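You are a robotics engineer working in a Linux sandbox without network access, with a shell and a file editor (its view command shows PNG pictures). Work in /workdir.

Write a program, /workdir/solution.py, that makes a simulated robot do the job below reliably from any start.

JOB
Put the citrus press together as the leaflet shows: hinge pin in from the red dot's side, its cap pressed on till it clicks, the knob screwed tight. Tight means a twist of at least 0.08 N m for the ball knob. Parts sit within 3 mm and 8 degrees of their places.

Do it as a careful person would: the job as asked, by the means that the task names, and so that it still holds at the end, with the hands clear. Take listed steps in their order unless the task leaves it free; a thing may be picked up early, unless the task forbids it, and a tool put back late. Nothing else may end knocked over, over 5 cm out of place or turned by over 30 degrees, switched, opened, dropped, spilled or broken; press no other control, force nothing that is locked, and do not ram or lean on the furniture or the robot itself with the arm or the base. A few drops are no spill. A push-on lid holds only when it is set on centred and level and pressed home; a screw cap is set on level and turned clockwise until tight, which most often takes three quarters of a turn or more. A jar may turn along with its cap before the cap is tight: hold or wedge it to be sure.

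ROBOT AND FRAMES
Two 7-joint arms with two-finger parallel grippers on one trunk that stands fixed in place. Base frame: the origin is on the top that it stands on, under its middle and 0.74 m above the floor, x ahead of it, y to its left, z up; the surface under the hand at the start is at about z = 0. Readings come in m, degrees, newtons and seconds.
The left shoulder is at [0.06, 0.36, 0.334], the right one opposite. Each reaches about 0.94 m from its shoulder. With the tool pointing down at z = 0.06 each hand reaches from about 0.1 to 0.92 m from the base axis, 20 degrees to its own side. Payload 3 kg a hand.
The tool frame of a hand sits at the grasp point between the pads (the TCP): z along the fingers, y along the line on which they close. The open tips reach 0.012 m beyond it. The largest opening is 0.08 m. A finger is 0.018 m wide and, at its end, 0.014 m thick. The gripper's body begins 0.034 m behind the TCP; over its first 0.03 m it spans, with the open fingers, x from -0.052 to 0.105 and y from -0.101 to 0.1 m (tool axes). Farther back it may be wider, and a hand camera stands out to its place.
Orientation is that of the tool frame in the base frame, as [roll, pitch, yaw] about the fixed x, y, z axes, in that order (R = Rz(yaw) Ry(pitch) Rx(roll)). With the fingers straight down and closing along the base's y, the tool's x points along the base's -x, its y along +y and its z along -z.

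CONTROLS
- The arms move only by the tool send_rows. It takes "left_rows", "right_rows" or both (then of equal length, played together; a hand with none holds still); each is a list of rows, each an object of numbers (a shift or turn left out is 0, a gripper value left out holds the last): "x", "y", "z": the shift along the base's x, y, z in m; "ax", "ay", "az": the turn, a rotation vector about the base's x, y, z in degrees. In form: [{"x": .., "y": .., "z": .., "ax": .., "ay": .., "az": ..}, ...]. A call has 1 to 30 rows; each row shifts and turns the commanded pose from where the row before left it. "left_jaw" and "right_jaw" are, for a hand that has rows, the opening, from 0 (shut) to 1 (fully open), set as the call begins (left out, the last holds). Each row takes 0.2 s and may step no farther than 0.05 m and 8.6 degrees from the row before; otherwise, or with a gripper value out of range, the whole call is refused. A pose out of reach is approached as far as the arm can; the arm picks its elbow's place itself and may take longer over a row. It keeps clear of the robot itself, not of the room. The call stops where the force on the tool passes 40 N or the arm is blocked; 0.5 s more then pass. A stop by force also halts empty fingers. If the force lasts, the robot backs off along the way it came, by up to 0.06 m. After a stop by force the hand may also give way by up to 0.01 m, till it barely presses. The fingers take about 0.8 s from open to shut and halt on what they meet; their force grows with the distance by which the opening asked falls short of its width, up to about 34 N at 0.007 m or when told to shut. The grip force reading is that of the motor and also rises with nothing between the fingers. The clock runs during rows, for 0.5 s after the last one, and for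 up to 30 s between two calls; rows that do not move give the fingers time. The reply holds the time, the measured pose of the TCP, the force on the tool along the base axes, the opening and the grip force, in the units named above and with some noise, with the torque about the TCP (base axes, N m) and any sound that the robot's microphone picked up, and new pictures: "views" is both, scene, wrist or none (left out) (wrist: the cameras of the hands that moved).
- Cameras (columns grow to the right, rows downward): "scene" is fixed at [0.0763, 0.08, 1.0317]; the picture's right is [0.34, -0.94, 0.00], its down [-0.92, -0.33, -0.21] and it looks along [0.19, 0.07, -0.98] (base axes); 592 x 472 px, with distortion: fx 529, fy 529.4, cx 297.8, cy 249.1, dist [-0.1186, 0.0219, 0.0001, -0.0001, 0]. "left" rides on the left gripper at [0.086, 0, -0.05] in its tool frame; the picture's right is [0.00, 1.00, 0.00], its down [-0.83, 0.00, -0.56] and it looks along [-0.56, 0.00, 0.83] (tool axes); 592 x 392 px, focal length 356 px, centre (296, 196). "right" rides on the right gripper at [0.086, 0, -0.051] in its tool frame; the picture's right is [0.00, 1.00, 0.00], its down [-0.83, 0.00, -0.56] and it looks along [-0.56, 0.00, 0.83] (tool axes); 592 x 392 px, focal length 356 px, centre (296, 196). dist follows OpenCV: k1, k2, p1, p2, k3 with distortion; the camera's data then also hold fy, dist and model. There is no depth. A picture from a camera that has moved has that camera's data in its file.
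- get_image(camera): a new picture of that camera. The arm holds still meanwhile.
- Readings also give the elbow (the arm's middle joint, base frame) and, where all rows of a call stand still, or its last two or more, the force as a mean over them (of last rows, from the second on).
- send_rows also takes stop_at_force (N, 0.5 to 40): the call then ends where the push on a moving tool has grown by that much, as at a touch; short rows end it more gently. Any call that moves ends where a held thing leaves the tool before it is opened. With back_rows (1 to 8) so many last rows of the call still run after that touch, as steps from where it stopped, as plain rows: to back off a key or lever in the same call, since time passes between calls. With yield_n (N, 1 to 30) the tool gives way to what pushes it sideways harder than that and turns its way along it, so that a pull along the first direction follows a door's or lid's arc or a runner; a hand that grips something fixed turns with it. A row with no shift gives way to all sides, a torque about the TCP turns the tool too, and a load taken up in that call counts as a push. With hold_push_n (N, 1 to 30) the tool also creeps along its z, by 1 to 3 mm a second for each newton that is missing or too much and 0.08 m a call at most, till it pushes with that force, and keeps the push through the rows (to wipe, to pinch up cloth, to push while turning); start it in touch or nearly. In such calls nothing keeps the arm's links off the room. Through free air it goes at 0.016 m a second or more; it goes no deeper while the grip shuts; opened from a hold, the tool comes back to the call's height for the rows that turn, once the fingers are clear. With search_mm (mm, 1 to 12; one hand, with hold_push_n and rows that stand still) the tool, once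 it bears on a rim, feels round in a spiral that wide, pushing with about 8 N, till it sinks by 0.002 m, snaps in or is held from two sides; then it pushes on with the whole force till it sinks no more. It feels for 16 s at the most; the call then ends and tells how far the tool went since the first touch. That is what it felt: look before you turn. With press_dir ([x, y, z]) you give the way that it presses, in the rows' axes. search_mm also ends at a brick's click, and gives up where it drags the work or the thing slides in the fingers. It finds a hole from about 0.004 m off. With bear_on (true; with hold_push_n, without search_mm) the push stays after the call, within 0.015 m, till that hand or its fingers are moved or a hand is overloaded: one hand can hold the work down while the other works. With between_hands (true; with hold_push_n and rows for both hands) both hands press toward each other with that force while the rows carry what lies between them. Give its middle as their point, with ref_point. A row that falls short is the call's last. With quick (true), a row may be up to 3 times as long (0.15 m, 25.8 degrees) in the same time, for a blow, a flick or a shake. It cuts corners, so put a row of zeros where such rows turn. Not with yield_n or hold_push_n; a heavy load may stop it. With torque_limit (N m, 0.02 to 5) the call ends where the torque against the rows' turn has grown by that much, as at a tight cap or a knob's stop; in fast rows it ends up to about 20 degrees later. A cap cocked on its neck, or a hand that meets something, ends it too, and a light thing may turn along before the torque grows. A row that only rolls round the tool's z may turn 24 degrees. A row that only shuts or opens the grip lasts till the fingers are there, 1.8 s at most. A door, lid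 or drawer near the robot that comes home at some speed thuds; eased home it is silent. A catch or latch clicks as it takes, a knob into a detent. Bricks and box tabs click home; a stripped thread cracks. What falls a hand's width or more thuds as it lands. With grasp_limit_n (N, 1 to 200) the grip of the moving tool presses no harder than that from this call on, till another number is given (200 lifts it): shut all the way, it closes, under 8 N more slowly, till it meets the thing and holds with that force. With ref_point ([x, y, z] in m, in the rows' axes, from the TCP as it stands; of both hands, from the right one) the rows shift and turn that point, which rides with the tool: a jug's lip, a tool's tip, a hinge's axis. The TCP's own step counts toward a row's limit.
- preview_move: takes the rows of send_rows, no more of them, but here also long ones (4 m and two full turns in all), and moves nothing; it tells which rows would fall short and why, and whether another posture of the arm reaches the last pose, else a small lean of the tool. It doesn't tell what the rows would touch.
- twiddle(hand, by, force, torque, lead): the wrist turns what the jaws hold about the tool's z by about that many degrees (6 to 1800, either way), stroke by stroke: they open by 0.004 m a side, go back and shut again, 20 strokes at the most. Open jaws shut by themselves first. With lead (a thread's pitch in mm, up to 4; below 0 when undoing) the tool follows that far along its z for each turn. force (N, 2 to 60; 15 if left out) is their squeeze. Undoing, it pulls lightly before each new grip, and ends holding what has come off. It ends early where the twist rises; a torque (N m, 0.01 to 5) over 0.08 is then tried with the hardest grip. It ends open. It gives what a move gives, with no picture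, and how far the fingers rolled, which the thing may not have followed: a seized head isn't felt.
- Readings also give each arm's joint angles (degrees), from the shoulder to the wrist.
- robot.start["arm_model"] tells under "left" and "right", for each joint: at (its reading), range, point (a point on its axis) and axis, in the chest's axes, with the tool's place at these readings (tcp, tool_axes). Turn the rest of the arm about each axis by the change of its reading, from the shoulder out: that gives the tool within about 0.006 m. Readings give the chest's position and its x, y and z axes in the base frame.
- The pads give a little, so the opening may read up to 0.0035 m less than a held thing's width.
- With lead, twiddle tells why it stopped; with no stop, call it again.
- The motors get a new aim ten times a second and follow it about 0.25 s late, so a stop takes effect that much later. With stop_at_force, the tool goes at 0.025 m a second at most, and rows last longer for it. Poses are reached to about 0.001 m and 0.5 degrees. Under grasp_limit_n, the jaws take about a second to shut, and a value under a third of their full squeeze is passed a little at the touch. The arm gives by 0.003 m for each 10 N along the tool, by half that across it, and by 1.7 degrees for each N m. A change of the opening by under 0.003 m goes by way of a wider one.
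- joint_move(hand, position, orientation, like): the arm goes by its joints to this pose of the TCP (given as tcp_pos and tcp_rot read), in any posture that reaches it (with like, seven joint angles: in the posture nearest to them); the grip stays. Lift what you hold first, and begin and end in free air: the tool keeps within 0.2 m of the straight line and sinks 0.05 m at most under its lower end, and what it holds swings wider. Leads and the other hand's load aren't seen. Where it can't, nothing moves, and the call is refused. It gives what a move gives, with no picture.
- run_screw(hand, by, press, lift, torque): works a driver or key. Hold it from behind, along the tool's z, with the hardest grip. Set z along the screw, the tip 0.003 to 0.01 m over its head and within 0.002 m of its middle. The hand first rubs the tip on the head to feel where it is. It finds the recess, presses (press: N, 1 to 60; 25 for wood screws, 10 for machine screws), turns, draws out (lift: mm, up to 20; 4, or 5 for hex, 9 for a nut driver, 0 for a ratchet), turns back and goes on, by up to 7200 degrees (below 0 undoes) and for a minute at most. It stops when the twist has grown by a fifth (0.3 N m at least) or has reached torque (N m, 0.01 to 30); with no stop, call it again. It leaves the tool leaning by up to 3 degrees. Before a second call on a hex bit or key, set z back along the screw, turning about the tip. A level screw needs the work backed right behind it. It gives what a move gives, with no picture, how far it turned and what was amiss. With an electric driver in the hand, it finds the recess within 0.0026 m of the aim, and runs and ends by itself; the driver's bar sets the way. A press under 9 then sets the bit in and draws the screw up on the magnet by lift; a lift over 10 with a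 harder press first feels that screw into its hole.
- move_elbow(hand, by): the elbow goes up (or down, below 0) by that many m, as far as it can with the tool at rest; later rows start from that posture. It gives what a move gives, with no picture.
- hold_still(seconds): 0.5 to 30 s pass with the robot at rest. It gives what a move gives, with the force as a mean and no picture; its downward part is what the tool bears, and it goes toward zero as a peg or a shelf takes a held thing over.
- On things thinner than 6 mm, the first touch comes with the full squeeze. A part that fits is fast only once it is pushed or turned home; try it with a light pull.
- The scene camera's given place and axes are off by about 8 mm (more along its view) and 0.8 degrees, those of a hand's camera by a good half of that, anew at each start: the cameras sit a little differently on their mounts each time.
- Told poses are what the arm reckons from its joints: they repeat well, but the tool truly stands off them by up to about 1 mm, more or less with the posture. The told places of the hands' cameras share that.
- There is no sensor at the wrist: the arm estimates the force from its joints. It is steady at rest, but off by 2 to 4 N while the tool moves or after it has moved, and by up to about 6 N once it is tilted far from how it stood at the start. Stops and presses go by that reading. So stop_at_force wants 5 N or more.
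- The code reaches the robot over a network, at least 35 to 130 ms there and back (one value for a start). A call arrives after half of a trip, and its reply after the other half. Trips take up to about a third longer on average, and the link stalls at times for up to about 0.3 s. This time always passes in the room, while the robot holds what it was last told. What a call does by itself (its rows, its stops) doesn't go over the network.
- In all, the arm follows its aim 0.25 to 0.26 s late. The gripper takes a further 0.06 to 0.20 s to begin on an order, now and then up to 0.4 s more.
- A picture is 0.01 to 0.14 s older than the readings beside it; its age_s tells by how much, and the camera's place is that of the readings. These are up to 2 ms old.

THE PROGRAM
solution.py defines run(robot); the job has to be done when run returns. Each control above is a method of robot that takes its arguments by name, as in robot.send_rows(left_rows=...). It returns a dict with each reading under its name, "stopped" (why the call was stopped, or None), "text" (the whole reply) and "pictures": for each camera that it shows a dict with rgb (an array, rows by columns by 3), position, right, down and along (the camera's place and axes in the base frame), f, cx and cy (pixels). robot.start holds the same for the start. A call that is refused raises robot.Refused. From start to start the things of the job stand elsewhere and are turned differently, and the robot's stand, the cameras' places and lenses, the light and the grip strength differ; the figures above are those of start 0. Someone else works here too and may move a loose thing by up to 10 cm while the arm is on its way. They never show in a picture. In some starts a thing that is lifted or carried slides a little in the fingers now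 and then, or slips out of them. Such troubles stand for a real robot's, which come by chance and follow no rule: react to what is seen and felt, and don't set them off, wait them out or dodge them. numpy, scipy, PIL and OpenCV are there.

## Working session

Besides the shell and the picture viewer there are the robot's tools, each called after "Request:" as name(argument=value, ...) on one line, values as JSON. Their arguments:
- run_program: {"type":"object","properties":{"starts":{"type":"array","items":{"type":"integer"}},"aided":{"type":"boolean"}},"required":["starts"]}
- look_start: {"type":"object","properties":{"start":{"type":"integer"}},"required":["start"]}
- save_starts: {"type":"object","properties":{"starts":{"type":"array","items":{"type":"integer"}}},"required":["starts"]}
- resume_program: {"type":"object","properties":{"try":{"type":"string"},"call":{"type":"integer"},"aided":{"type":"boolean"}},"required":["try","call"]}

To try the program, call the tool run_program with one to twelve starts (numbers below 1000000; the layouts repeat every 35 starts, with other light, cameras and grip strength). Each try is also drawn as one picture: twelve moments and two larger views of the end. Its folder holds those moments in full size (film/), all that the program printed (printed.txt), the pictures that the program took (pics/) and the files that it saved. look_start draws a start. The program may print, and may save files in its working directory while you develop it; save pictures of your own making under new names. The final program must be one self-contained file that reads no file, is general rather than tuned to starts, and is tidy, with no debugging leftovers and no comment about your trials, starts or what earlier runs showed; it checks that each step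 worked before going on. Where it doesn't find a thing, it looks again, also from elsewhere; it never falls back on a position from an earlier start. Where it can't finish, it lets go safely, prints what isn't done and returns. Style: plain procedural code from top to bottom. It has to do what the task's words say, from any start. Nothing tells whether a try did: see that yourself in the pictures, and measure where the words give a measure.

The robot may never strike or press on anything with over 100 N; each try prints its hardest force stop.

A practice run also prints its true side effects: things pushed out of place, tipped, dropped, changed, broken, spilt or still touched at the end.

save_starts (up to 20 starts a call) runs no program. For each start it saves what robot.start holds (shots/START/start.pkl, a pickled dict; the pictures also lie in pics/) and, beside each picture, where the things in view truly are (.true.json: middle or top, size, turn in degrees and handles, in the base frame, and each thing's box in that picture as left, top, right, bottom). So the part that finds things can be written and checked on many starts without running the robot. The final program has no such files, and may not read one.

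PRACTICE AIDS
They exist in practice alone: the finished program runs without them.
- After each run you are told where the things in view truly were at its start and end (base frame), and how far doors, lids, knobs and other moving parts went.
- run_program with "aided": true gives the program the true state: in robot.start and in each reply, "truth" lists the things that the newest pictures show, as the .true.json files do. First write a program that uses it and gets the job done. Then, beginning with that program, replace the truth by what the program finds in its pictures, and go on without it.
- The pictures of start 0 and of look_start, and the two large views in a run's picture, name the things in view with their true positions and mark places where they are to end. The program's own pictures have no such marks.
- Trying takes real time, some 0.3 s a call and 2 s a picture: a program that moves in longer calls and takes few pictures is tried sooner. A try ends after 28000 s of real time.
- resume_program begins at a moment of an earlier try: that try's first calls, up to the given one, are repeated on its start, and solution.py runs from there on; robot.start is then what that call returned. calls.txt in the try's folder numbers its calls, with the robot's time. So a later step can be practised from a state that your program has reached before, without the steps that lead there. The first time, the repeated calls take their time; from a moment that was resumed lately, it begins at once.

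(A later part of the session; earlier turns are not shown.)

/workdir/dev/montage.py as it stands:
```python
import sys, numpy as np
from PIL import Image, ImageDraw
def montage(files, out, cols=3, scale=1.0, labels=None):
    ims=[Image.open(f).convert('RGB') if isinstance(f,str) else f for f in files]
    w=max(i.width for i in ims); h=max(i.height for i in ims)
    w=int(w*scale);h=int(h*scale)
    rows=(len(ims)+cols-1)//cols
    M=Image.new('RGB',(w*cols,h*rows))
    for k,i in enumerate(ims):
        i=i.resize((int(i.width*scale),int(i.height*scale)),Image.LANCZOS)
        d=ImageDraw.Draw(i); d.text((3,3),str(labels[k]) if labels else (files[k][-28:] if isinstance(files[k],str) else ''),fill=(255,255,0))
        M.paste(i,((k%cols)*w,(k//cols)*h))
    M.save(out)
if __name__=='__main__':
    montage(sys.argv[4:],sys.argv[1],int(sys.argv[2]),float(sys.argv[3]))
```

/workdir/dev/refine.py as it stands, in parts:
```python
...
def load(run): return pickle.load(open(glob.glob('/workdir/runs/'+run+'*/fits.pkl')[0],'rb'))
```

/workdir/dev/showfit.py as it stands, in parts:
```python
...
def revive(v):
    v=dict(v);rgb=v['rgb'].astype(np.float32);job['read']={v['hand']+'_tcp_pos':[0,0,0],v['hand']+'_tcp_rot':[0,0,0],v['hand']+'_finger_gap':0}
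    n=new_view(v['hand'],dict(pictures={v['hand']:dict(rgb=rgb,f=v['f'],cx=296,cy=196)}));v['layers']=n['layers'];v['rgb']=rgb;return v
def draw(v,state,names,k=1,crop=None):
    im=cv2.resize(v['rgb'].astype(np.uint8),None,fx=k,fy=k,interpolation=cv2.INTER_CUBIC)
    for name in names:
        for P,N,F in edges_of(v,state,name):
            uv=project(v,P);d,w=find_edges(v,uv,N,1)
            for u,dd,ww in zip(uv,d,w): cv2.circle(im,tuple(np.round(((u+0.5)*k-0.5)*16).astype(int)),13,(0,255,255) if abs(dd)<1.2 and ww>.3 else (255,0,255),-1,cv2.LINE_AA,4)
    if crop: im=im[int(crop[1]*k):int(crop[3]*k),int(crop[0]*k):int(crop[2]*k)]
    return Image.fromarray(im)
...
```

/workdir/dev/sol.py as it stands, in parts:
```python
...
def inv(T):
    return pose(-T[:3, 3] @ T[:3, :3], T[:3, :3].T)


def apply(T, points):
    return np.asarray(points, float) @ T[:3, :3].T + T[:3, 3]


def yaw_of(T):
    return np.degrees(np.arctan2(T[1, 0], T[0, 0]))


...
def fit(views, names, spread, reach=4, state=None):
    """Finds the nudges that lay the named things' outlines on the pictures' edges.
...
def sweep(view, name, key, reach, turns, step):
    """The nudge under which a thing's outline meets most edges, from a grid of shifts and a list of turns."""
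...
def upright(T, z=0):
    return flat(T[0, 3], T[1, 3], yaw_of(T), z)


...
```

```bash
cd /workdir/runs && cat 022_start32/log.txt | cut -c1-220; ls 022_start32 022_start32/pics 022_start32/film 021_start32/pics | head -80
```

```text
#78 140s guarded/body/move l {'left_rows': '3 rows sum [-7.9, -70.6, 0.1, 0.0, 0.0, 0.0]'} -> [315.0, 183.5, 148.4] gap 0.0 F [-0.5, 1.8, -1.7] 
#79 142s guarded/body/move l {'left_rows': '3 rows sum [-0.5, -7.0, 0.1, 0.1, 0.0, -0.1]'} -> [315.8, 176.8, 148.6] gap 0.0 F [-1.1, 1.6, -2.9] 
#80 142s guarded/body l {'right_rows': '2 rows sum [0.1, 0.6, -0.0, 0.0, 0.0, 0.0]', 'left_rows': '2 rows sum [-0.1, -1.2, 0.0, 0.0, 0.0, 0.0]'} -> [315.2, 176.0, 148.4] gap 0.0 F [-1.3, 3.3, -2.1] 
#81 144s guarded/body l {'right_rows': '2 rows sum [0.1, 0.9, -0.0, 0.0, 0.0, 0.0]', 'left_rows': '2 rows sum [-0.1, -1.2, 0.0, 0.0, 0.0, 0.0]'} -> [314.5, 174.4, 148.7] gap 0.0 F [-0.1, 2.4, -1.1] 
#82 144s guarded/body l {'right_rows': '2 rows sum [-0.1, -0.5, 0.0, 0.0, 0.0, 0.0]', 'left_rows': '2 rows sum [-0.1, -1.2, 0.0, 0.0, 0.0, 0.0]'} -> [314.5, 173.2, 148.6] gap 0.0 F [0.2, 2.6, -0.8] 
#83 145s guarded/body l {'right_rows': '2 rows sum [-0.0, -0.2, 0.0, 0.0, 0.0, 0.0]', 'left_rows': '2 rows sum [-0.1, -1.2, 0.0, 0.0, 0.0, 0.0]'} -> [314.5, 172.1, 148.8] gap 0.0 F [-0.2, 4.2, -1.1] 
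#84 146s guarded/body l {'right_rows': '2 rows sum [0.0, 0.3, -0.0, 0.0, 0.0, 0.0]', 'left_rows': '2 rows sum [-0.1, -1.2, 0.0, 0.0, 0.0, 0.0]'} -> [314.4, 171.8, 148.8] gap 0.0 F [0.1, 4.4, -1.5] 
#85 147s guarded/body l {'right_rows': '2 rows sum [0.1, 0.5, -0.0, 0.0, 0.0, 0.0]', 'left_rows': '2 rows sum [-0.1, -1.2, 0.0, 0.0, 0.0, 0.0]'} -> [314.5, 171.3, 148.9] gap 0.0 F [-0.3, 5.9, -1.7] 
#86 148s guarded/body l {'right_rows': '2 rows sum [0.1, 0.8, -0.0, 0.0, 0.0, 0.0]', 'left_rows': '2 rows sum [-0.1, -1.2, 0.0, 0.0, 0.0, 0.0]'} -> [314.5, 171.2, 148.9] gap 0.0 F [-1.2, 10.9, 0.8] 
#87 149s guarded/body l {'right_rows': '2 rows sum [0.1, 0.6, -0.0, 0.0, 0.0, 0.0]', 'left_rows': '2 rows sum [-0.1, -1.2, 0.0, 0.0, 0.0, 0.0]'} -> [314.5, 171.2, 148.8] gap 0.0 F [-0.2, 14.2, -0.4] 
#88 150s guarded/body l {'right_rows': '2 rows sum [0.0, 0.4, -0.0, 0.0, 0.0, 0.0]', 'left_rows': '2 rows sum [-0.1, -1.2, 0.0, 0.0, 0.0, 0.0]'} -> [314.5, 170.9, 148.9] gap 0.0 F [-2.0, 17.0, 0.4] 
#89 152s guarded/body l {'right_rows': '2 rows sum [0.1, 0.5, -0.0, 0.0, 0.0, 0.0]', 'left_rows': '2 rows sum [-0.1, -1.2, 0.0, 0.0, 0.0, 0.0]'} -> [314.6, 170.7, 149.0] gap 0.0 F [0.9, 17.5, 1.3] 
#90 152s guarded/body l {'right_rows': '2 rows sum [0.1, 1.2, -0.0, 0.0, 0.0, 0.0]', 'left_rows': '2 rows sum [-0.1, -1.2, 0.0, 0.0, 0.0, 0.0]'} -> [314.3, 169.2, 149.6] gap 0.0 F [-1.0, 17.3, 3.2]  heard: thud
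#91 154s guarded/body/look r {'right_rows': '2 rows sum [0.0, 0.0, 0.0, 0.0, 0.0, 0.0]', 'views': 'wrist'} -> [303.5, 100.2, 160.4] gap 4.6 F [2.4, -8.1, 1.3] 
#92 155s guarded/body/move l {'left_rows': '4 rows sum [9.4, 84.7, -0.9, 0.1, 0.1, -0.3]'} -> [316.0, 196.3, 148.6] gap 0.0 F [-2.5, -0.4, -1.7] stopped in row 4 (right hand): the held thing left the tool; the commanded 
021_start32/pics:
000_left.json
000_left.png
000_right.json
000_right.png
000_scene.json
000_scene.png
011_left.json
011_left.png
013_left.json
013_left.png
016_left.json
016_left.png
026_right.json
026_right.png
032_right.json
032_right.png
034_right.json
034_right.png
041_right.json
041_right.png
043_right.json
043_right.png
051_right.json
051_right.png
055_right.json
055_right.png
057_right.json
057_right.png
060_right.json
060_right.png
062_right.json
062_right.png
067_right.json
067_right.png
074_right.json
074_right.png
077_right.json
077_right.png
084_right.json
084_right.png
089_right.json
089_right.png
091_right.json
091_right.png
094_right.json
094_right.png

022_start32:
calls.txt
film
film.png
fits.pkl
log.txt
pics
printed.txt
solution.py

022_start32/film:
00_0s.png
01_12s.png
02_26s.png
03_39s.png
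04_52s.png
05_63s.png
06_84s.png
07_95s.png
08_109s.png
09_123s.png
10_139s.png
11_155s.png

022_start32/pics:
114_right.json
114_right.png
```

View /workdir/runs/022_start32/film.png

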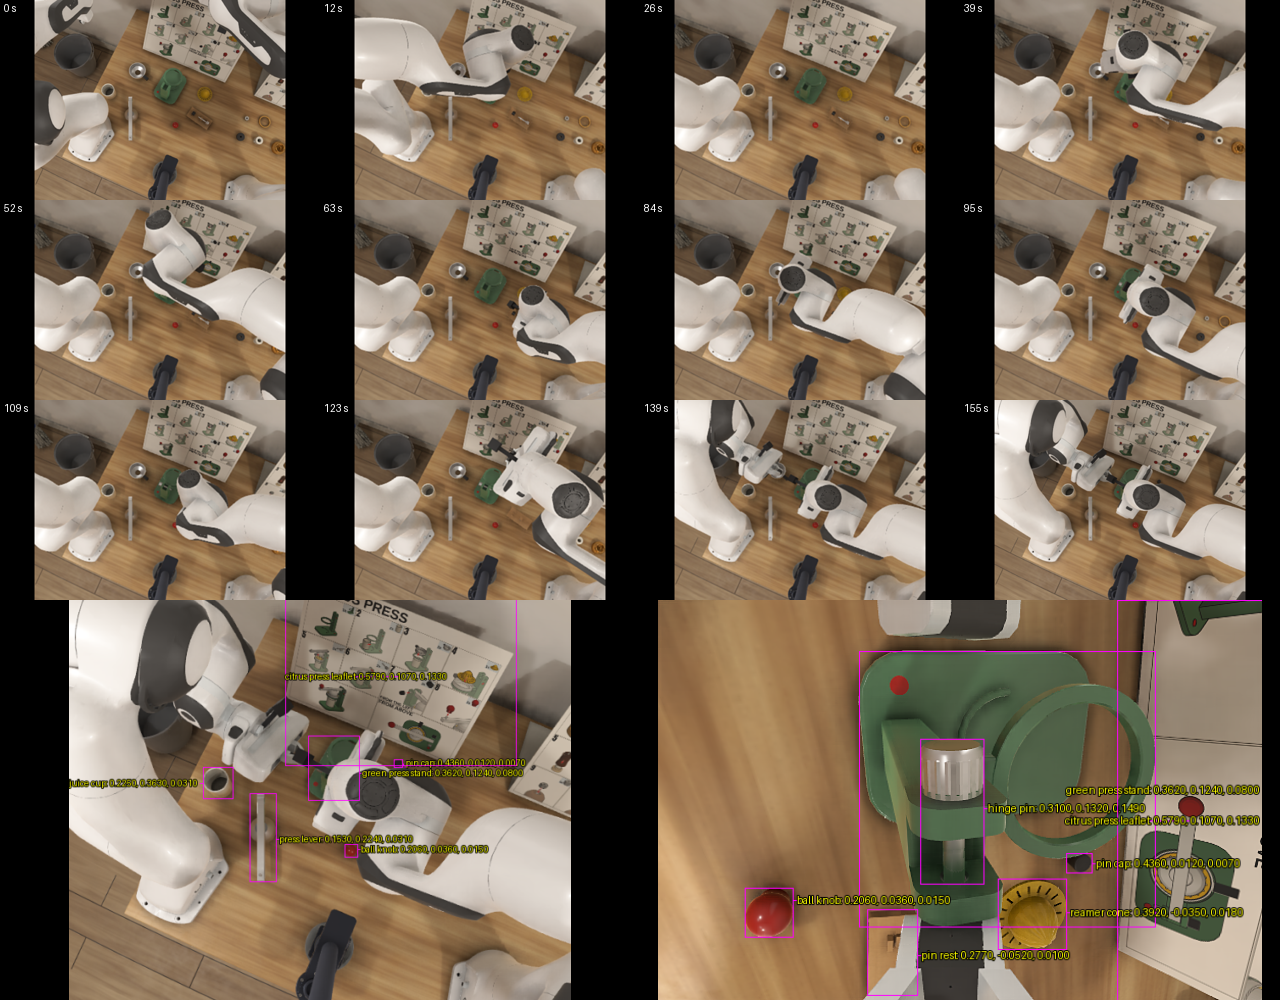

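```bash
cd /workdir/runs && tail -32 021_start32/log.txt | cut -c1-200; python3 -c "
from PIL import Image
ims=[Image.open('021_start32/pics/%03d_right.png'%k).crop((186,170,406,392)).resize((440,444),Image.LANCZOS) for k in (84,91,94)]
m=Image.new('RGB',(1320,444))
for i,x in enumerate(ims): m.paste(x,(440*i,0))
m.save('/workdir/dev/m1.png')"
```

```text
#60 110s transfer/fetch/look r {'right_rows': '2 rows sum [0.0, 0.0, 0.0, 0.0, 0.0, 0.0]', 'views': 'wrist'} -> [285.3, -14.2, 84.3] gap 30.0 F [0.0, 1.4, -0.9] 
   FIT20 locate {'cap': [0.04, -0.06, -0.12, -0.0, -0.0, -0.36], 'slack': [-0.02, -0.0, 0.07, -0.0, 0.0, -0.0]} {'cap': 0.88}
#61 111s transfer/fetch/move r {'right_rows': '2 rows sum [-0.2, 0.0, -35.0, 0.1, -0.1, -0.4]'} -> [284.7, -14.1, 48.7] gap 30.0 F [0.4, -0.1, -1.3] 
#62 113s transfer/fetch/feel r {'right_rows': '5 rows sum [0.1, -0.1, -20.0, 0.0, 0.1, 0.1]', 'stop_at_force': 7} -> [285.3, -13.9, 28.9] gap 30.0 F [0.5, -0.3, -0.5] 
#63 114s transfer/fetch/jaws r {'right_rows': '2 rows sum [0.0, 0.0, 0.0, 0.0, 0.0, 0.0]', 'grasp_limit_n': 200, 'right_jaw': 0.0} -> [285.3, -13.9, 28.9] gap 15.3 F [0.1, 0.0, -0.6] 
#64 115s transfer/fetch/move r {'right_rows': '2 rows sum [0.0, -0.1, 10.0, 0.0, 0.0, 0.0]'} -> [285.8, -14.5, 38.6] gap 15.3 F [0.7, 0.5, -1.8] 
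#65 116s transfer/fetch/move r {'right_rows': '2 rows sum [-0.2, 0.1, 45.0, 0.0, 0.1, 0.0]'} -> [284.8, -14.6, 83.4] gap 15.3 F [0.2, -0.4, -0.9] 
#66 117s transfer/fetch/look r {'right_rows': '2 rows sum [0.0, 0.0, 0.0, 0.0, 0.0, 0.0]', 'views': 'wrist'} -> [285.1, -14.4, 83.3] gap 15.1 F [0.7, -1.0, -0.5] 
   FIT21 check_grip {'cap': [0.04, 0.0, 0.04, -0.0, 0.02, 0.01]} {'cap': 0.19}
   FIT22 check_grip {'cap': [1.0, 0.03, 1.06, -0.04, 0.26, 0.05]} {'cap': 0.59}
#67 120s body/transfer/set_out/swing r {'like': [60.0, -6.0, -3.0, 144.0, -24.0, 30.0, -94.0]} -> [339.0, 50.6, 243.6] gap 14.7 F [1.3, -0.1, -0.1] J [53.0, -6.0, 4.0, 144.0, -23.0, 30.0, -95.0] 
#68 123s body/transfer/set_out/swing r {'like': [70.0, -25.0, -13.0, 145.0, -37.0, 21.0, -178.0]} -> [340.9, 70.0, 422.1] gap 14.7 F [1.8, 0.4, 0.2] J [70.0, -25.0, -14.0, 145.0, -38.0, 22.0, -178.0] 
#69 124s body/transfer/set_out/swing r {'like': [75.0, -4.0, -11.0, 145.0, -25.0, 22.0, -180.0]} -> [282.4, 102.4, 238.8] gap 14.7 F [2.2, 1.0, 0.4] J [77.0, -4.0, -14.0, 145.0, -25.0, 22.0, -180.0] 
#70 125s transfer/sight/look r {'right_rows': '2 rows sum [0.0, 0.0, 0.0, 0.0, 0.0, 0.0]', 'views': 'wrist'} -> [282.7, 102.3, 239.2] gap 14.7 F [1.6, 1.1, -0.5] 
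   FIT23 check_grip {'cap': [0.0, 0.0, 0.02, 0.0, -0.01, -0.0]} {'cap': 0.17}
   FIT24 check_grip {'cap': [1.34, -0.01, 2.7, 0.02, 0.95, -0.04]} {'cap': 0.47}
   FIT25 check_stand {'slack': [-0.04, -0.03, 0.11, 0.03, -0.02, 0.0], 'stand': [-0.69, -0.14, -0.0, 0.0, 0.0, -0.32], 'pin': [-0.33, -0.02, -0.0, -0.0, 0.0, -0.02]} {'stand': 0.75, 'pin': 0.7}
#71 127s guarded/body/move r {'right_rows': '5 rows sum [19.0, -19.3, -78.2, -1.2, 0.3, -0.8]'} -> [302.4, 82.9, 161.5] gap 14.7 F [0.6, -0.2, 0.0] 
#72 128s body/sight/look r {'right_rows': '2 rows sum [0.0, 0.0, 0.0, 0.0, 0.0, 0.0]', 'views': 'wrist'} -> [302.1, 82.7, 161.5] gap 14.7 F [0.5, 0.1, -0.6] 
   FIT26 check_grip {'cap': [0.0, 0.0, 0.03, -0.0, 0.02, 0.0]} {'cap': 0.47}
   FIT27 check_grip {'cap': [-0.22, 0.02, 0.19, -0.02, -0.07, 0.07]} {'cap': 0.48}
   FIT28 check_stand {'slack': [-0.05, 0.02, 0.29, 0.06, -0.04, -0.0], 'stand': [0.02, -0.07, -0.0, 0.0, 0.0, 0.07], 'pin': [1.1, -0.07, -0.0, -0.0, 0.03, 0.01]} {'stand': 0.73, 'pin': 0.77}
#73 131s guarded/body/move r {'right_rows': '8 rows sum [1.5, 14.8, -0.3, -0.1, 0.0, 0.1]'} -> [303.7, 97.6, 160.7] gap 14.7 F [1.1, 0.8, -0.2] 
#74 132s body/sight/look r {'right_rows': '2 rows sum [0.0, 0.0, 0.0, 0.0, 0.0, 0.0]', 'views': 'wrist'} -> [303.6, 97.6, 160.7] gap 14.7 F [1.2, 0.6, 0.0] 
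   FIT29 check_grip {'cap': [0.01, 0.0, 0.02, -0.0, -0.01, 0.0]} {'cap': 0.79}
   FIT30 check_grip {'cap': [0.06, 0.01, 0.01, -0.01, -0.3, 0.0]} {'cap': 0.79}
   FIT31 check_stand {'slack': [0.09, -0.11, 0.4, 0.03, -0.03, -0.01], 'stand': [0.13, 0.01, -0.0, 0.0, 0.0, 0.01], 'pin': [-0.02, -0.02, -0.0, -0.0, -0.01, 0.08]} {'stand': 0.71, 'pin': 0.45}
#75 135s guarded/body/jaws l {'left_rows': '2 rows sum [0.0, 0.0, 0.0, 0.0, 0.0, 0.0]', 'grasp_limit_n': 200, 'left_jaw': 0.0} -> [171.2, 883.3, 443.2] gap 0.0 F [-0.1, 0.6, 0.6] 
#76 137s guarded/body/swing l {'like': [-37.0, 7.0, -11.0, 132.0, 33.0, 88.0, 17.0]} -> [388.5, 561.6, 215.4] gap 0.0 F [-1.6, 0.7, -1.1] J [-38.0, 7.0, -10.0, 132.0, 33.0, 88.0, 17.0] 
#77 139s guarded/body/swing l {'like': [2.0, 19.0, -20.0, 156.0, 67.0, 98.0, 33.0]} -> [323.9, 254.0, 148.7] gap 0.0 F [-1.3, -0.1, -1.2] J [2.0, 19.0, -21.0, 156.0, 67.0, 99.0, 33.0] 
#78 140s guarded/body/move l {'left_rows': '3 rows sum [-7.9, -70.6, 0.1, 0.0, 0.0, 0.0]'} -> [314.9, 183.6, 148.7] gap 0.0 F [-0.5, 1.8, -1.7] 
#79 142s guarded/body/move l {'left_rows': '3 rows sum [-0.4, -7.0, 0.0, 0.1, 0.0, -0.1]'} -> [315.6, 176.3, 148.4] gap 0.0 F [-1.2, 2.7, -2.1] 
```

View /workdir/dev/m1.png

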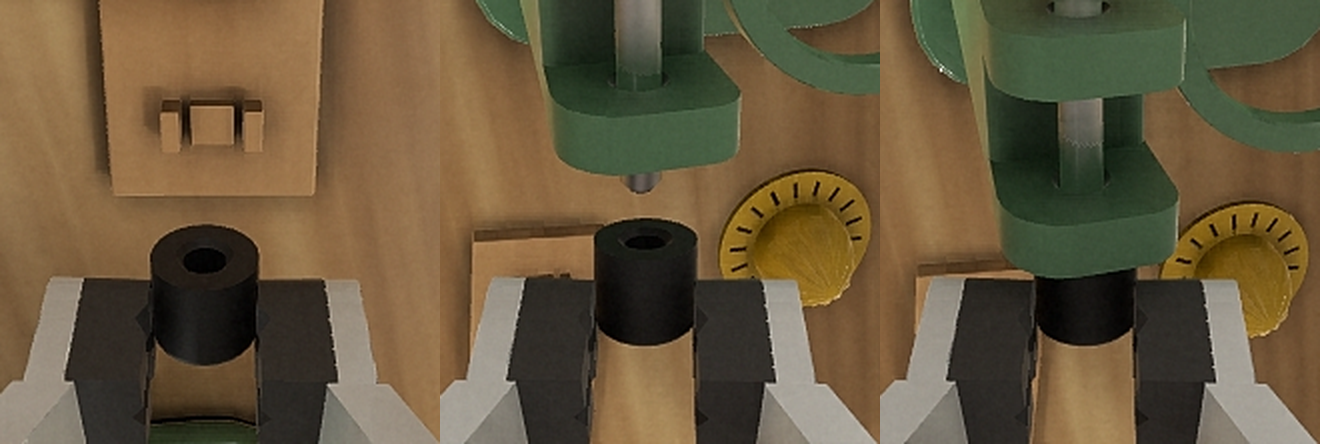

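```bash
cd /workdir/dev && cat showfit.py devtools.py; python3 -c "
from PIL import Image
r='/workdir/runs/021_start32/pics/'
m=Image.new('RGB',(1400,900))
m.paste(Image.open(r+'084_right.png').crop((256,205,330,260)).resize((666,495),Image.LANCZOS),(0,0))
m.paste(Image.open(r+'074_right.png').crop((236,90,356,260)).resize((600,850),Image.LANCZOS),(700,0))
m.paste(Image.open(r+'041_right.png').crop((236,170,356,290)).resize((400,400),Image.LANCZOS),(0,500))
m.save('m1.png')"
```

```text
import sys,pickle
from sol import *
from PIL import Image
from montage import montage
def revive(v):
    v=dict(v);rgb=v['rgb'].astype(np.float32);job['read']={v['hand']+'_tcp_pos':[0,0,0],v['hand']+'_tcp_rot':[0,0,0],v['hand']+'_finger_gap':0}
    n=new_view(v['hand'],dict(pictures={v['hand']:dict(rgb=rgb,f=v['f'],cx=296,cy=196)}));v['layers']=n['layers'];v['rgb']=rgb;return v
def draw(v,state,names,k=1,crop=None):
    im=cv2.resize(v['rgb'].astype(np.uint8),None,fx=k,fy=k,interpolation=cv2.INTER_CUBIC)
    for name in names:
        for P,N,F in edges_of(v,state,name):
            uv=project(v,P);d,w=find_edges(v,uv,N,1)
            for u,dd,ww in zip(uv,d,w): cv2.circle(im,tuple(np.round(((u+0.5)*k-0.5)*16).astype(int)),13,(0,255,255) if abs(dd)<1.2 and ww>.3 else (255,0,255),-1,cv2.LINE_AA,4)
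    if crop: im=im[int(crop[1]*k):int(crop[3]*k),int(crop[0]*k):int(crop[2]*k)]
    return Image.fromarray(im)
if __name__=='__main__':
    import glob
    F=pickle.load(open(glob.glob('/workdir/runs/'+sys.argv[1]+'*/fits.pkl')[0],'rb'));k=float(sys.argv[2]);ims=[];lab=[]
    for a in sys.argv[3:]:
        i,*c=a.split(':');views,names,spread,widths,s0,(st,seen)=F[int(i)]
        for v in views: ims.append(draw(revive(v),st,names,k,[int(x) for x in c[0].split(',')] if c else None));lab.append(i)
    montage(ims,'/workdir/dev/m1.png',min(len(ims),max(1,1900//max(i.width for i in ims))),1,lab)
"""Helpers for practice runs: truth, logs."""
import sys,pickle,numpy as np,os,time
sys.path.insert(0,'/workdir/dev')
import layouts
def which_layout(robot):
    T={t['name']:t for t in robot.start['truth']};best=None
    for s in layouts.STARTS:
        L=layouts.truth(s);d=[np.linalg.norm(np.array(L[n]['centre'])-T[n]['centre']) for n in T if n in L]
        if d and(best is None or np.median(d)<best[0]): best=(np.median(d),s)
    return best
def slim(view): return {k:(v.astype(np.uint8) if k=='rgb' else v) for k,v in view.items() if k not in('layers','edge_maps')}
```

View /workdir/dev/m1.png

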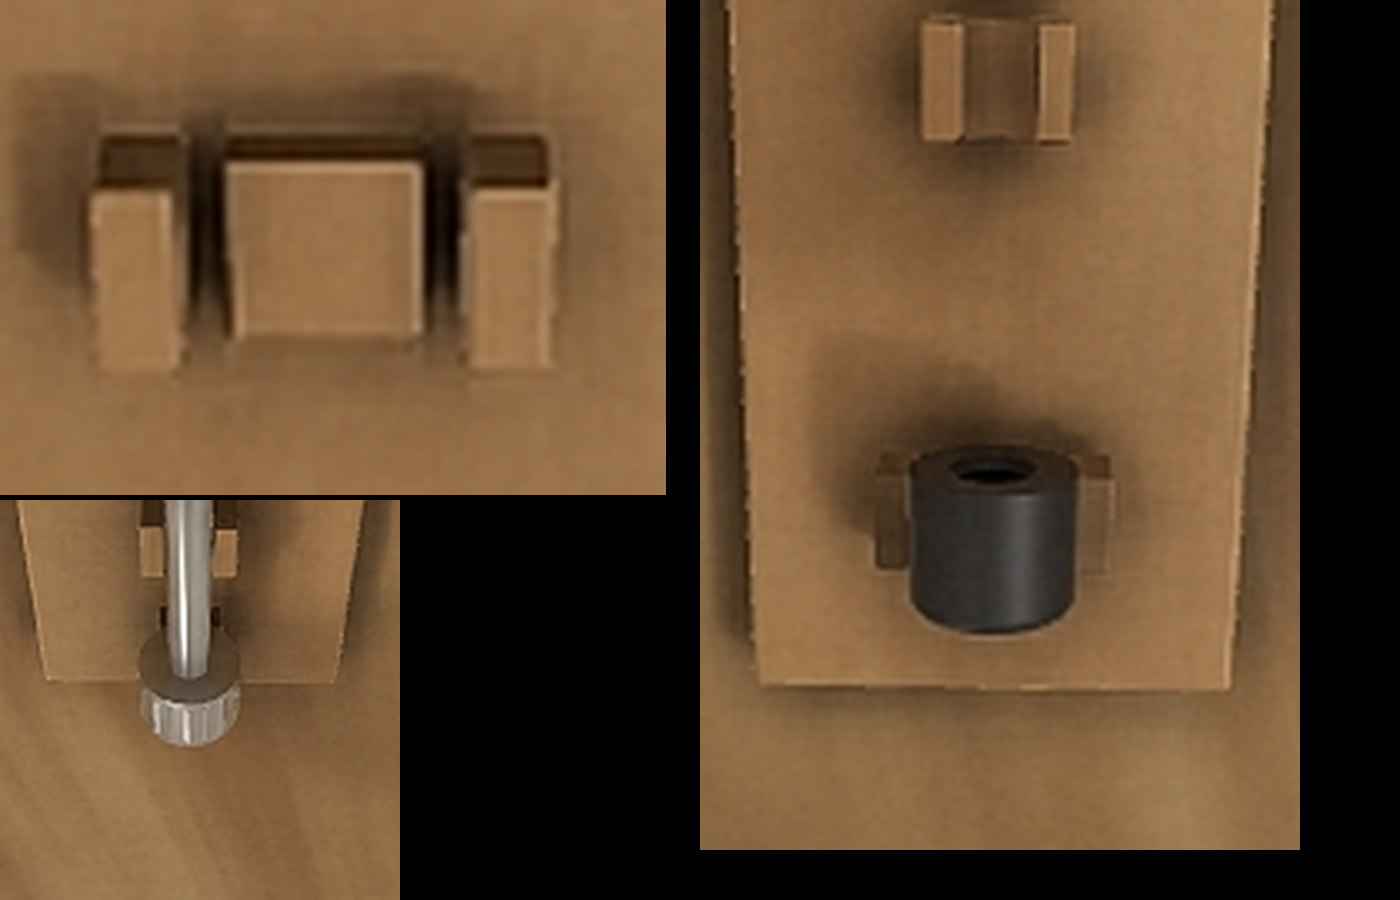

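```bash
cd /workdir/dev && cat > t_lug.py <<'EOF'
from showfit import *
F=pickle.load(open('/workdir/runs/021_start32/fits.pkl','rb'))
v=F[21][0][0];J=pickle.load(open('/workdir/runs/021_start32/cp_cap_on.pkl','rb'))
C=v['tool']@inv(J['eye']['right'])
cap=[c for n,c in F[20][0][0]['things'] if n=='cap'][0][-2]
print('cap',cap[:3,3],yaw_of(cap))
def ray(u,w):
    d=C[:3,:3]@np.array([(256+u/9-296)/v['f'],(205+w/9-196)/v['f'],1]);M=inv(upright(cap));return apply(M,C[:3,3]),M[:3,:3]@d
def atz(u,w,z):
    o,d=ray(u,w);return np.round(o+d*(z-o[2])/d[2],2)
def atx(u,w,x):
    o,d=ray(u,w);return np.round(o+d*(x-o[0])/d[0],2)
a=atz(228,162,12);b=atz(421,338,12);print(a,b)
print('lug',atx(92,192,a[0]),atx(182,372,b[0]),atx(555,190,a[0]),atx(470,372,b[0]),'base',atx(320,133,a[0]))
EOF
python3 t_lug.py
python3 - <<'EOF'
from showfit import *
F=pickle.load(open('/workdir/runs/021_start32/fits.pkl','rb'))
ims=[];lab=[]
for i in (21,26):
  v=revive(F[i][0][0])
  for r in (-30,-20,-10,0,10,20,30):
    s=sweep(v,'cap','cap',(7,0,7),[(0,r,0)],0.5)
    st,seen=fit([v],['cap'],{'cap':(4,.3,4,.7,30,1)},2,s)
    print(i,r,np.round(st['cap'],1),seen)
    if r in(-20,0,20): ims.append(draw(v,st,['cap'],4,(250,265,345,365)));lab.append(str(r))
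montage(ims,'/workdir/dev/m1.png',3,1,lab)
EOF
```

```text
cap [284.24920723 -18.82728352  19.85778576] -102.46854411709053
[ 4.98  4.61 12.  ] [-4.9  -5.12 12.  ]
lug [ 4.98 11.15 15.63] [-4.9   6.94 15.7 ] [  4.98 -11.68  15.51] [-4.9  -7.54 15.75] base [4.98 0.04 8.33]
21 -30 [  5.2   0.    5.8  -0.  -29.1  -0. ] {'cap': np.float64(0.2903203912294255)}
21 -20 [ -0.    0.    3.2  -0.  -18.3   0. ] {'cap': np.float64(0.3468585353224508)}
21 -10 [ 1.9  0.   2.1 -0.1 -9.3  0. ] {'cap': np.float64(0.5826785336445335)}
21 0 [-1.7 -0.   3.3  0.   2.2 -0. ] {'cap': np.float64(0.7948014502014432)}
21 10 [-1.7 -0.   3.4  0.   2.2 -0. ] {'cap': np.float64(0.7949922009238175)}
21 20 [-2.  -0.   2.1  0.  19.6 -0.1] {'cap': np.float64(0.48618588386539446)}
21 30 [-0.5 -0.   1.3 -0.  28.  -0. ] {'cap': np.float64(0.4778219984247557)}
26 -30 [  3.4   0.    3.1  -0.  -25.8   0. ] {'cap': np.float64(0.3369893167001098)}
26 -20 [  1.7  -0.    0.6   0.  -18.2  -0. ] {'cap': np.float64(0.6352179804269005)}
26 -10 [ -2.1   0.    2.1  -0.  -11.4   0. ] {'cap': np.float64(0.8277865350246429)}
26 0 [ -1.6  -0.    1.6   0.  -11.5  -0. ] {'cap': np.float64(0.8189023094517844)}
26 10 [-1.1 -0.  -1.5  0.  -0.9 -0.1] {'cap': np.float64(0.3781186621636152)}
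26 20 [-1.1 -0.  -0.4  0.  21.5 -0. ] {'cap': np.float64(0.24821318351197988)}
26 30 [-1.6  0.  -0.4 -0.  30.9  0.1] {'cap': np.float64(0.2803994705065874)}
```

View /workdir/dev/m1.png

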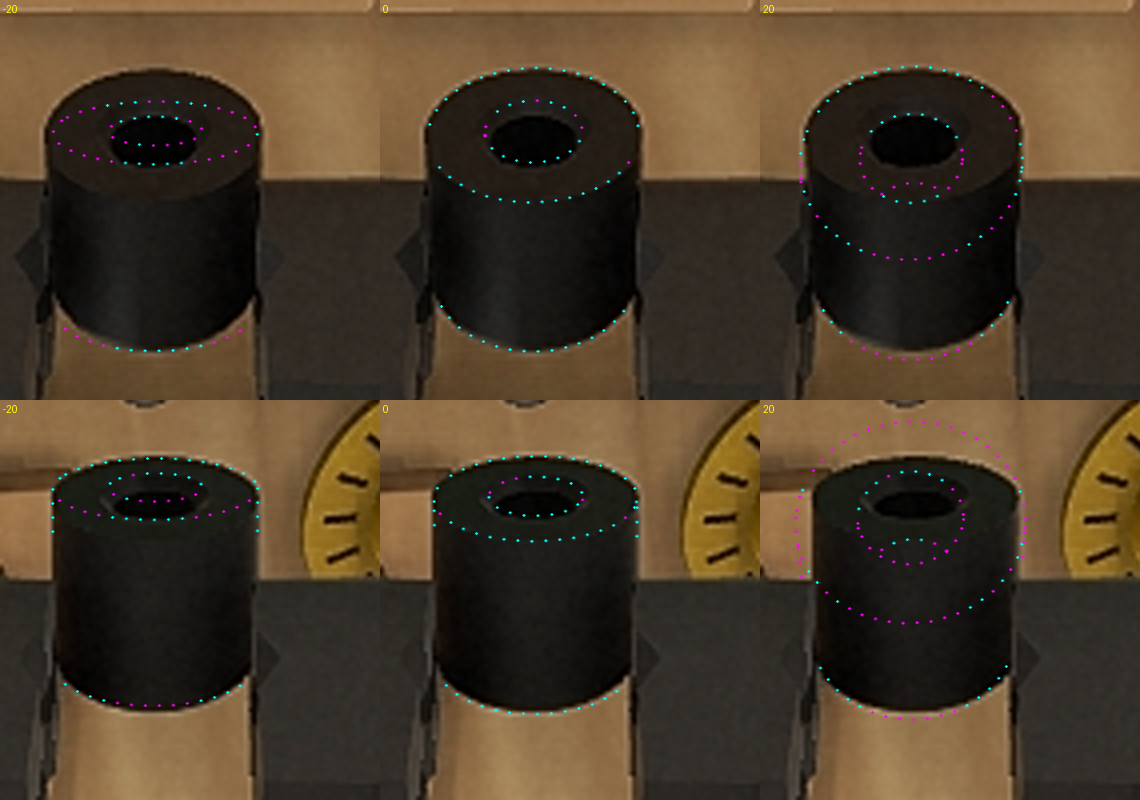

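```bash
cd /workdir/dev && cat refine.py; cat t_ref1.py; grep -h "FIT.*'cap'" ../runs/0{16,17,18,19,20,21}*/log.txt | grep -v check_stand | cut -c1-150 | head -40
```

```text
"""Joint fit of shape parameters over logged views."""
import sys,pickle,glob
import sol
from sol import *
from showfit import revive,draw
from montage import montage
def rounded(x0, x1, y0, y1, radii):
    corners = []
    for i, (x, y, sx, sy) in enumerate([(x1, y1, 1, 1), (x0, y1, -1, 1), (x0, y0, -1, -1), (x1, y0, 1, -1)]):
        r = radii[i]
        t = (i + np.linspace(0, 1, 5 if r else 1)) * np.pi / 2
        corners.append(np.column_stack([x + r * (np.cos(t) - sx), y + r * (np.sin(t) - sy)]))
    return np.vstack(corners)
def disc(r,at,axes=(0,1,2)): return lathe([(0,-.02),(r,0),(0,.02)],24,at,axes)
def stand(p):
    ck=[(p['y%d'%i],p['z%d'%i]) for i in range(10)];c=p['cx']
    base=lambda d,z: level(rounded(-p['bx']+d,p['bx']-d,-p['by']+d,p['by']-d,[p['br']-d]*4),z)
    return [prism(rounded(-p['bx'],p['bx'],-p['by'],p['by'],[p['br']]*4),p['b0'],p['b1']),
        prism(rounded(-p['kx'],p['kx'],p['ky0'],p['ky1'],[p['kr']]*4),12,p['kz']),
        prism(ck,p['ci'],c,ALONG_X),prism(ck,-c,-p['ci'],ALONG_X),
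        lathe([(p['ri0'],p['r0']),(p['ro'],p['r0']),(p['ro'],p['r1']),(p['ri'],p['r1']),(p['ri0'],p['r0']+.01)],at=(0,p['ry'],0)),
        block(-p['ax'],p['ax'],23,41,p['a0'],p['a1']),
        disc(p['h1'],(c+.03,p['hy'],p['hz']),ALONG_X),disc(p['h2'],(-c-.03,p['hy'],p['hz']),ALONG_X),disc(p['h1'],(-p['ci']+.03,p['hy'],p['hz']),ALONG_X),
        disc(p['dr'],(p['dx'],p['dy'],p['dz'])),disc(p['er'],(p['ex'],p['ey'],p['ez']),ALONG_X)]
def lever(p):
    return [prism(rounded(-p['w'],p['w'],p['z0'],p['z1'],[p['f']]*4)[:,::-1],p['y0'],p['y1'],(1,2,0)) if 0 else block(-p['w'],p['w'],p['y0'],p['y1'],p['z0'],p['z1']),
        lathe([(0,-p['ew']),(p['er'],-p['ew']),(p['er'],p['ew']),(0,p['ew'])],24,(0,p['ey'],p['ez']),ALONG_X),
        lathe([(0,0),(p['d0'],0),(p['d1'],7),(p['d2'],14),(p['d3'],21),(p['d4'],28),(p['d5'],35),(p['d5']-3,37)],at=(0,20.6,0)),
        lathe([(p['sr'],p['z1']),(p['sr'],p['sz']),(0,p['sz'])],16,(0,p['sy'],0))]
def pin(p): return [lathe([(0,p['t']),(p['tr'],p['t']),(p['r'],p['t1']),(p['r'],15),(p['hr'],15),(p['hr'],p['e']),(0,p['e'])],32,axes=ALONG_X)]
def cup(p): return [lathe([(0,0),(p['r0'],0),(p['r1'],p['h']),(p['i1'],p['h']),(p['i0'],p['f']),(0,p['f'])])]
def pad(p): return [prism(rounded(p['z0'],p['z1'],-p['x'],p['x'],[p['r'],0,0,p['r']]),p['y0'],p['y1'],ALONG_Y)]
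def cap(p): return [lathe([(0,-p['l']),(p['r'],-p['l']),(p['r'],p['l']),(p['i'],p['l']),(p['i'],-2),(0,-2)],32,axes=ALONG_X)]
def knob(p): return [lathe([(0,0),(p['n'],0),(p['n'],p['nz'])]+[(p['r']*np.cos(t),p['z']+p['r']*np.sin(t)) for t in np.radians(np.linspace(-34,90,11))],32)]
CK=[(64,138),(64,152),(62.3,156.6),(58.8,159.4),(54.5,160.2),(45,160.2),(41.3,159),(38.6,155.8),(38,152),(39.7,138)]
SH=dict(stand=(stand,dict(bx=54.8,by=75.9,br=27.7,b0=3.2,b1=9.7,kx=16.3,ky0=40.1,ky1=64,kr=2,kz=141,**{c+str(i):v for i,q in enumerate(CK) for c,v in zip('yz',q)},ci=8.5,cx=16.5,ri0=32.5,ri=33.2,ro=40,r0=92,r1=99.5,ry=-16,ax=11.7,a0=89,a1=98.7,h1=4.2,h2=3.3,hy=52,hz=149.2,dr=5.4,dx=36,dy=52,dz=12.2,er=5.5,ex=16.8,ey=52,ez=129)),
 lever=(lever,dict(w=7.75,y0=-94,y1=83,z0=36.8,z1=49,ew=7.9,er=7,ey=88,ez=43,d0=29,d1=29,d2=28.8,d3=27,d4=22.3,d5=16,sr=2.7,sz=61.7,sy=-83.2)),
 pin=(pin,dict(t=-27,tr=1.8,r=3,t1=-25,hr=8,e=26.8)),cup=(cup,dict(r0=26,r1=28,h=61.8,i1=25,i0=23,f=3.5)),pad=(pad,dict(z0=-5.2,z1=12.1,x=8.7,r=4.5,y0=0,y1=9.3)),
 cap=(cap,dict(l=6.7,r=7.8,i=3.6)),knob=(knob,dict(n=9.3,nz=5.8,r=13.6,z=15.9)))
def outline2(view,shape,T,others,step=3.5):
    a,b=facing(shape,T)[shape['sides'].T];E=shape['edges'][(a!=b)|(a&shape['crease'])];V=apply(T,shape['points']);E=E[(V[E][:,:,2]>15).all(1)];ends=V[E]
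    run=project(view,ends[:,1])-project(view,ends[:,0]);L=np.linalg.norm(run,axis=1)+1e-9;m=np.arange(step/2,L.sum(),step);e=np.searchsorted(np.cumsum(L),m);sh=((np.cumsum(L)[e]-m)/L[e])[:,None]
    P=ends[e,0]*sh+ends[e,1]*(1-sh);uv=project(view,P);k=np.flatnonzero((uv>4).all(1)&(uv<view['size']-5).all(1));k=k[~hidden(view,P[k],[(shape,T),*others])]
    return P[k],(run[e,::-1]*[1,-1]/L[e,None])[k],E[e][k],sh[k]
def bundle(views,names,spread,free,widths,state=None,P=None):
    keys=list(spread);state={k:np.array((state or {}).get(k,np.zeros(6)),float) for k in keys};P=P or {n:dict(SH[n][1]) for n in SH}
    pk=[(n,q) for n in free for q in P[n]];stiff=np.concatenate([1/np.maximum(np.concatenate([spread[k] for k in keys]),1e-3)**2,np.full(len(pk),1/1.5**2)]);N=6*len(keys)
    for width in widths:
        for n in free: MESH[n]=mesh(*SH[n][0](P[n]))
        dV={(n,q):(np.vstack([p for p,_ in SH[n][0]({**P[n],q:P[n][q]+.01})])-MESH[n]['points'])/.01 for n,q in pk};blocks=[]
        for v in views:
            sc=scene_of(v,state)
            for i,(shape,T,frames) in enumerate(sc):
                n=v['things'][i][0]
                if n not in names: continue
                others=[o[:2] for k,o in enumerate(sc) if k!=i and {n,v['things'][k][0]}!={'pad','finger'} and v['things'][k][0]!='pad']
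                pts,nr,E,sh=outline2(v,shape,T,others)
                if len(pts)<5: continue
                wd=min(width,max(1,width*120/np.median(pts[:,2])))
                miss,w=find_edges(v,project(v,pts),nr,wd);pull=np.column_stack([nr,-(nr*pts[:,:2]).sum(1)/pts[:,2]])*v['f']/pts[:,2:];cols=[];J=[]
                for k,F in frames.items():
                    if k in spread:
                        J.append(np.hstack([pull@F[:3,:3],np.radians(np.cross(pts-F[:3,3]-F[:3,:3]@state[k][:3],pull))@F[:3,:3]]));cols+=range(6*keys.index(k),6*keys.index(k)+6)
                for c,(m,q) in enumerate(pk):
                    if m==n: d=dV[m,q];J.append((((d[E[:,0]]*sh+d[E[:,1]]*(1-sh))@T[:3,:3].T)*pull).sum(1)[:,None]);cols.append(N+c)
                blocks.append((np.hstack(J),np.array(cols),miss,w,wd))
        x=np.concatenate([state[k] for k in keys]+[[P[n][q]-SH[n][1][q] for n,q in pk]]);dx=np.zeros(len(x))
        for _ in range(4):
            H=np.diag(stiff);g=-stiff*x
            for J,c,miss,w,wd in blocks:
                t=w/(1+((miss-J@dx[c])/(.7*wd))**2)**2/(2*wd)**2;H[np.ix_(c,c)]+=(J.T*t)@J;g[c]+=J.T@(t*miss)
            dx=np.linalg.solve(H,g)
        x+=dx;state=dict(zip(keys,x[:N].reshape(-1,6)))
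        for (n,q),d in zip(pk,x[N:]): P[n][q]=SH[n][1][q]+d
    sd=np.sqrt(np.diag(np.linalg.inv(H)))[N:]
    print('inl %.2f'%(sum((w*(abs(m-J@dx[c])<.8)).sum() for J,c,m,w,_ in blocks)/sum(len(b[3]) for b in blocks)))
    for n in free:
        MESH[n]=mesh(*SH[n][0](P[n]));print(n,' '.join('%s=%.2f%s'%(q,P[n][q],'?' if s>.4 else '') for (m,q),s in zip(pk,sd) if m==n))
    return state,P
def load(run): return pickle.load(open(glob.glob('/workdir/runs/'+run+'*/fits.pkl')[0],'rb'))
from refine import *
A,B=load('014_start12'),load('015_start12');cp=pickle.load(open('/workdir/runs/014_start12/cp_lever_done.pkl','rb'))
S=upright(cp['at']['stand']);views=[];spread={'S':(3,3,0,0,0,2),'Lleft':CAMERA_ERROR,'Lright':CAMERA_ERROR}
spread.update({'m'+n:(1,1,1,.5,.5,2*(n in('funnel','lever'))) for n in PLACE})
def add(v,st,tag,loose=False):
    v=revive(v);eye=['L'+v['hand'],cp['eye'][v['hand']]];k='v%d'%len(views);spread[k]=(.35,.35,.35,.05,.05,.05);room=eye+[k,inv(v['tool'])];th=[]
    sk=['S']
    if loose: spread[k+'s']=(1,1,0,0,0,1);sk.append(k+'s')
    for n,ch in v['things']:
        if n in('pad','finger'): th.append((n,eye+ch[2:]))
        elif n=='stand': th.append((n,room+[S]+sk))
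        elif len(ch)==4: spread[k+n]=IN_FINGERS;th.append((n,eye+[k+n,ch[3]]))
        elif len(ch)==8:
            th.append((n,room+[S]+sk+[PLACE[n],'m'+n]+([k+n] if loose and n=='lever' else [])));
            if loose and n=='lever': spread[k+n]=(.5,.5,.5,.3,.3,.3)
        else: spread['t'+n]=ON_TABLE[n];th.append((n,room+[T0.setdefault(n,ch[4]),'t'+n]))
    v['things']=th;v['tag']=tag;views.append(v)
T0={}
for F,idx,r in((A,[0,11,1,2,5,7,9,10,26,28,30,31]+list(range(32,len(A))),'a'),(B,range(len(B)),'b')):
    last=None
    for i in idx:
        for v in F[i][0]:
            if last is not None and np.array_equal(last,v['rgb']): continue
            last=v['rgb'];add(v,F[i][5][0],r+str(i),r=='b' and i>12)
print(len(views))
free=['stand','lever','pin','cup','pad'];names=free+['funnel','reamer']
st,P=bundle(views,names,spread,free,(8,6,5,4,3,3,2,2,1.5,1.5,1,1,1))
for k in('S','Lleft','Lright','mcup','mfunnel','mreamer','mlever'): print(k,np.round(st[k],2))
pickle.dump((st,P),open('X2.pkl','wb'))
sel=[v for v in views if v['tag'] in sys.argv[1:]][:12]
montage([draw(v,st,names) for v in sel],'m1.png',3,1,[v['tag'] for v in sel])
   FIT17 locate {'cap': [0.81, 0.08, -0.08, 0.0, -0.0, -0.12], 'slack': [0.0, -0.0, 0.05, 0.0, 0.0, -0.0]} {'cap': 0.92}
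   FIT18 locate {'cap': [0.32, 0.18, -0.08, 0.0, -0.0, -0.31], 'slack': [0.0, -0.0, 0.05, 0.0, 0.0, -0.0]} {'cap': 0.91}
   FIT19 check_grip {'cap': [-0.01, -0.0, 0.03, 0.0, 0.22, -0.0]} {'cap': 0.66}
   FIT20 check_grip {'cap': [-0.37, -0.02, 0.28, 0.01, 2.36, -0.1]} {'cap': 0.71}
   FIT21 check_grip {'cap': [0.0, -0.0, 0.1, 0.0, 0.15, -0.0]} {'cap': 0.62}
   FIT22 check_grip {'cap': [-0.29, -0.01, 0.2, 0.01, 2.32, -0.08]} {'cap': 0.7}
   FIT24 check_grip {'cap': [0.07, -0.0, 0.09, 0.0, 0.08, -0.0]} {'cap': 0.51}
   FIT25 check_grip {'cap': [0.15, -0.02, -0.12, 0.01, 2.15, -0.12]} {'cap': 0.67}
   FIT27 check_grip {'cap': [0.01, 0.0, 0.01, -0.0, 0.01, -0.0]} {'cap': 0.82}
   FIT28 check_grip {'cap': [0.07, 0.0, -0.03, -0.01, 0.06, -0.03]} {'cap': 0.82}
   FIT30 check_grip {'cap': [0.01, 0.0, 0.01, -0.0, -0.03, 0.0]} {'cap': 0.87}
   FIT31 check_grip {'cap': [0.06, 0.01, -0.03, -0.01, -0.09, 0.0]} {'cap': 0.87}
   FIT33 check_grip {'cap': [0.01, 0.0, 0.01, -0.0, -0.07, -0.0]} {'cap': 0.87}
   FIT34 check_grip {'cap': [0.2, 0.01, -0.0, -0.01, -1.39, -0.01]} {'cap': 0.98}
   FIT36 check_grip {'cap': [-0.0, 0.0, -0.01, -0.0, -0.01, -0.0]} {'cap': 0.93}
   FIT37 check_grip {'cap': [0.04, 0.01, -0.03, -0.0, -0.09, -0.0]} {'cap': 0.93}
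   FIT39 check_grip {} {'cap': 0.93}
   FIT40 check_grip {'cap': [0.05, 0.01, -0.02, -0.0, -0.11, 0.0]} {'cap': 0.93}
   FIT42 check_grip {'cap': [0.0, -0.0, -0.0, 0.0, -0.01, -0.0]} {'cap': 0.93}
   FIT43 check_grip {'cap': [0.06, -0.0, -0.03, 0.0, -0.12, -0.0]} {'cap': 0.93}
   FIT45 check_grip {} {'cap': 0.91}
   FIT46 check_grip {'cap': [0.03, 0.01, -0.01, -0.01, -0.05, -0.01]} {'cap': 0.91}
   FIT22 locate {'cap': [0.65, 0.36, -0.11, -0.0, -0.0, -0.72], 'slack': [-0.01, -0.0, 0.06, -0.0, 0.0, 0.0]} {'cap': 0.82}
   FIT23 locate {'cap': [-0.2, -0.41, -0.14, 0.0, -0.0, 0.59], 'slack': [-0.02, 0.0, 0.08, -0.0, 0.0, -0.0]} {'cap': 0.86}
   FIT24 check_grip {'cap': [-0.2, 0.0, -0.22, -0.0, -0.13, 0.0]} {'cap': 0.54}
   FIT25 check_grip {'cap': [-0.95, 0.03, -0.0, -0.03, 2.06, -0.0]} {'cap': 0.68}
   FIT26 check_grip {'cap': [-0.03, 0.0, 0.0, -0.0, 0.05, -0.0]} {'cap': 0.7}
   FIT27 check_grip {'cap': [-0.18, 0.0, 0.07, 0.01, 0.2, -0.12]} {'cap': 0.73}
   FIT29 check_grip {'cap': [-0.02, 0.0, 0.03, -0.0, -0.04, -0.0]} {'cap': 0.64}
   FIT30 check_grip {'cap': [-0.1, -0.0, 0.09, 0.01, -0.09, -0.06]} {'cap': 0.66}
   FIT32 check_grip {'cap': [-0.01, 0.0, 0.01, -0.0, 0.02, 0.0]} {'cap': 0.64}
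   FIT33 check_grip {'cap': [-0.1, 0.0, 0.07, 0.0, -0.02, -0.01]} {'cap': 0.64}
   FIT35 check_grip {'cap': [0.01, 0.0, 0.01, -0.0, -0.03, 0.0]} {'cap': 0.77}
   FIT36 check_grip {'cap': [-0.01, -0.0, 0.03, -0.0, -0.14, -0.0]} {'cap': 0.79}
   FIT38 check_grip {'cap': [0.01, -0.0, 0.0, 0.0, -0.04, -0.0]} {'cap': 0.78}
   FIT39 check_grip {'cap': [0.01, -0.01, -0.0, 0.02, -0.11, -0.08]} {'cap': 0.8}
   FIT41 check_grip {'cap': [0.01, -0.0, 0.0, 0.0, -0.06, -0.0]} {'cap': 0.89}
   FIT42 check_grip {'cap': [0.02, 0.0, 0.0, 0.0, -0.22, -0.01]} {'cap': 0.89}
   FIT44 check_grip {'cap': [-0.01, 0.0, -0.01, -0.0, 0.01, -0.0]} {'cap': 0.94}
   FIT45 check_grip {'cap': [-0.26, -0.0, -0.03, 0.0, 1.71, -0.0]} {'cap': 0.98}
```

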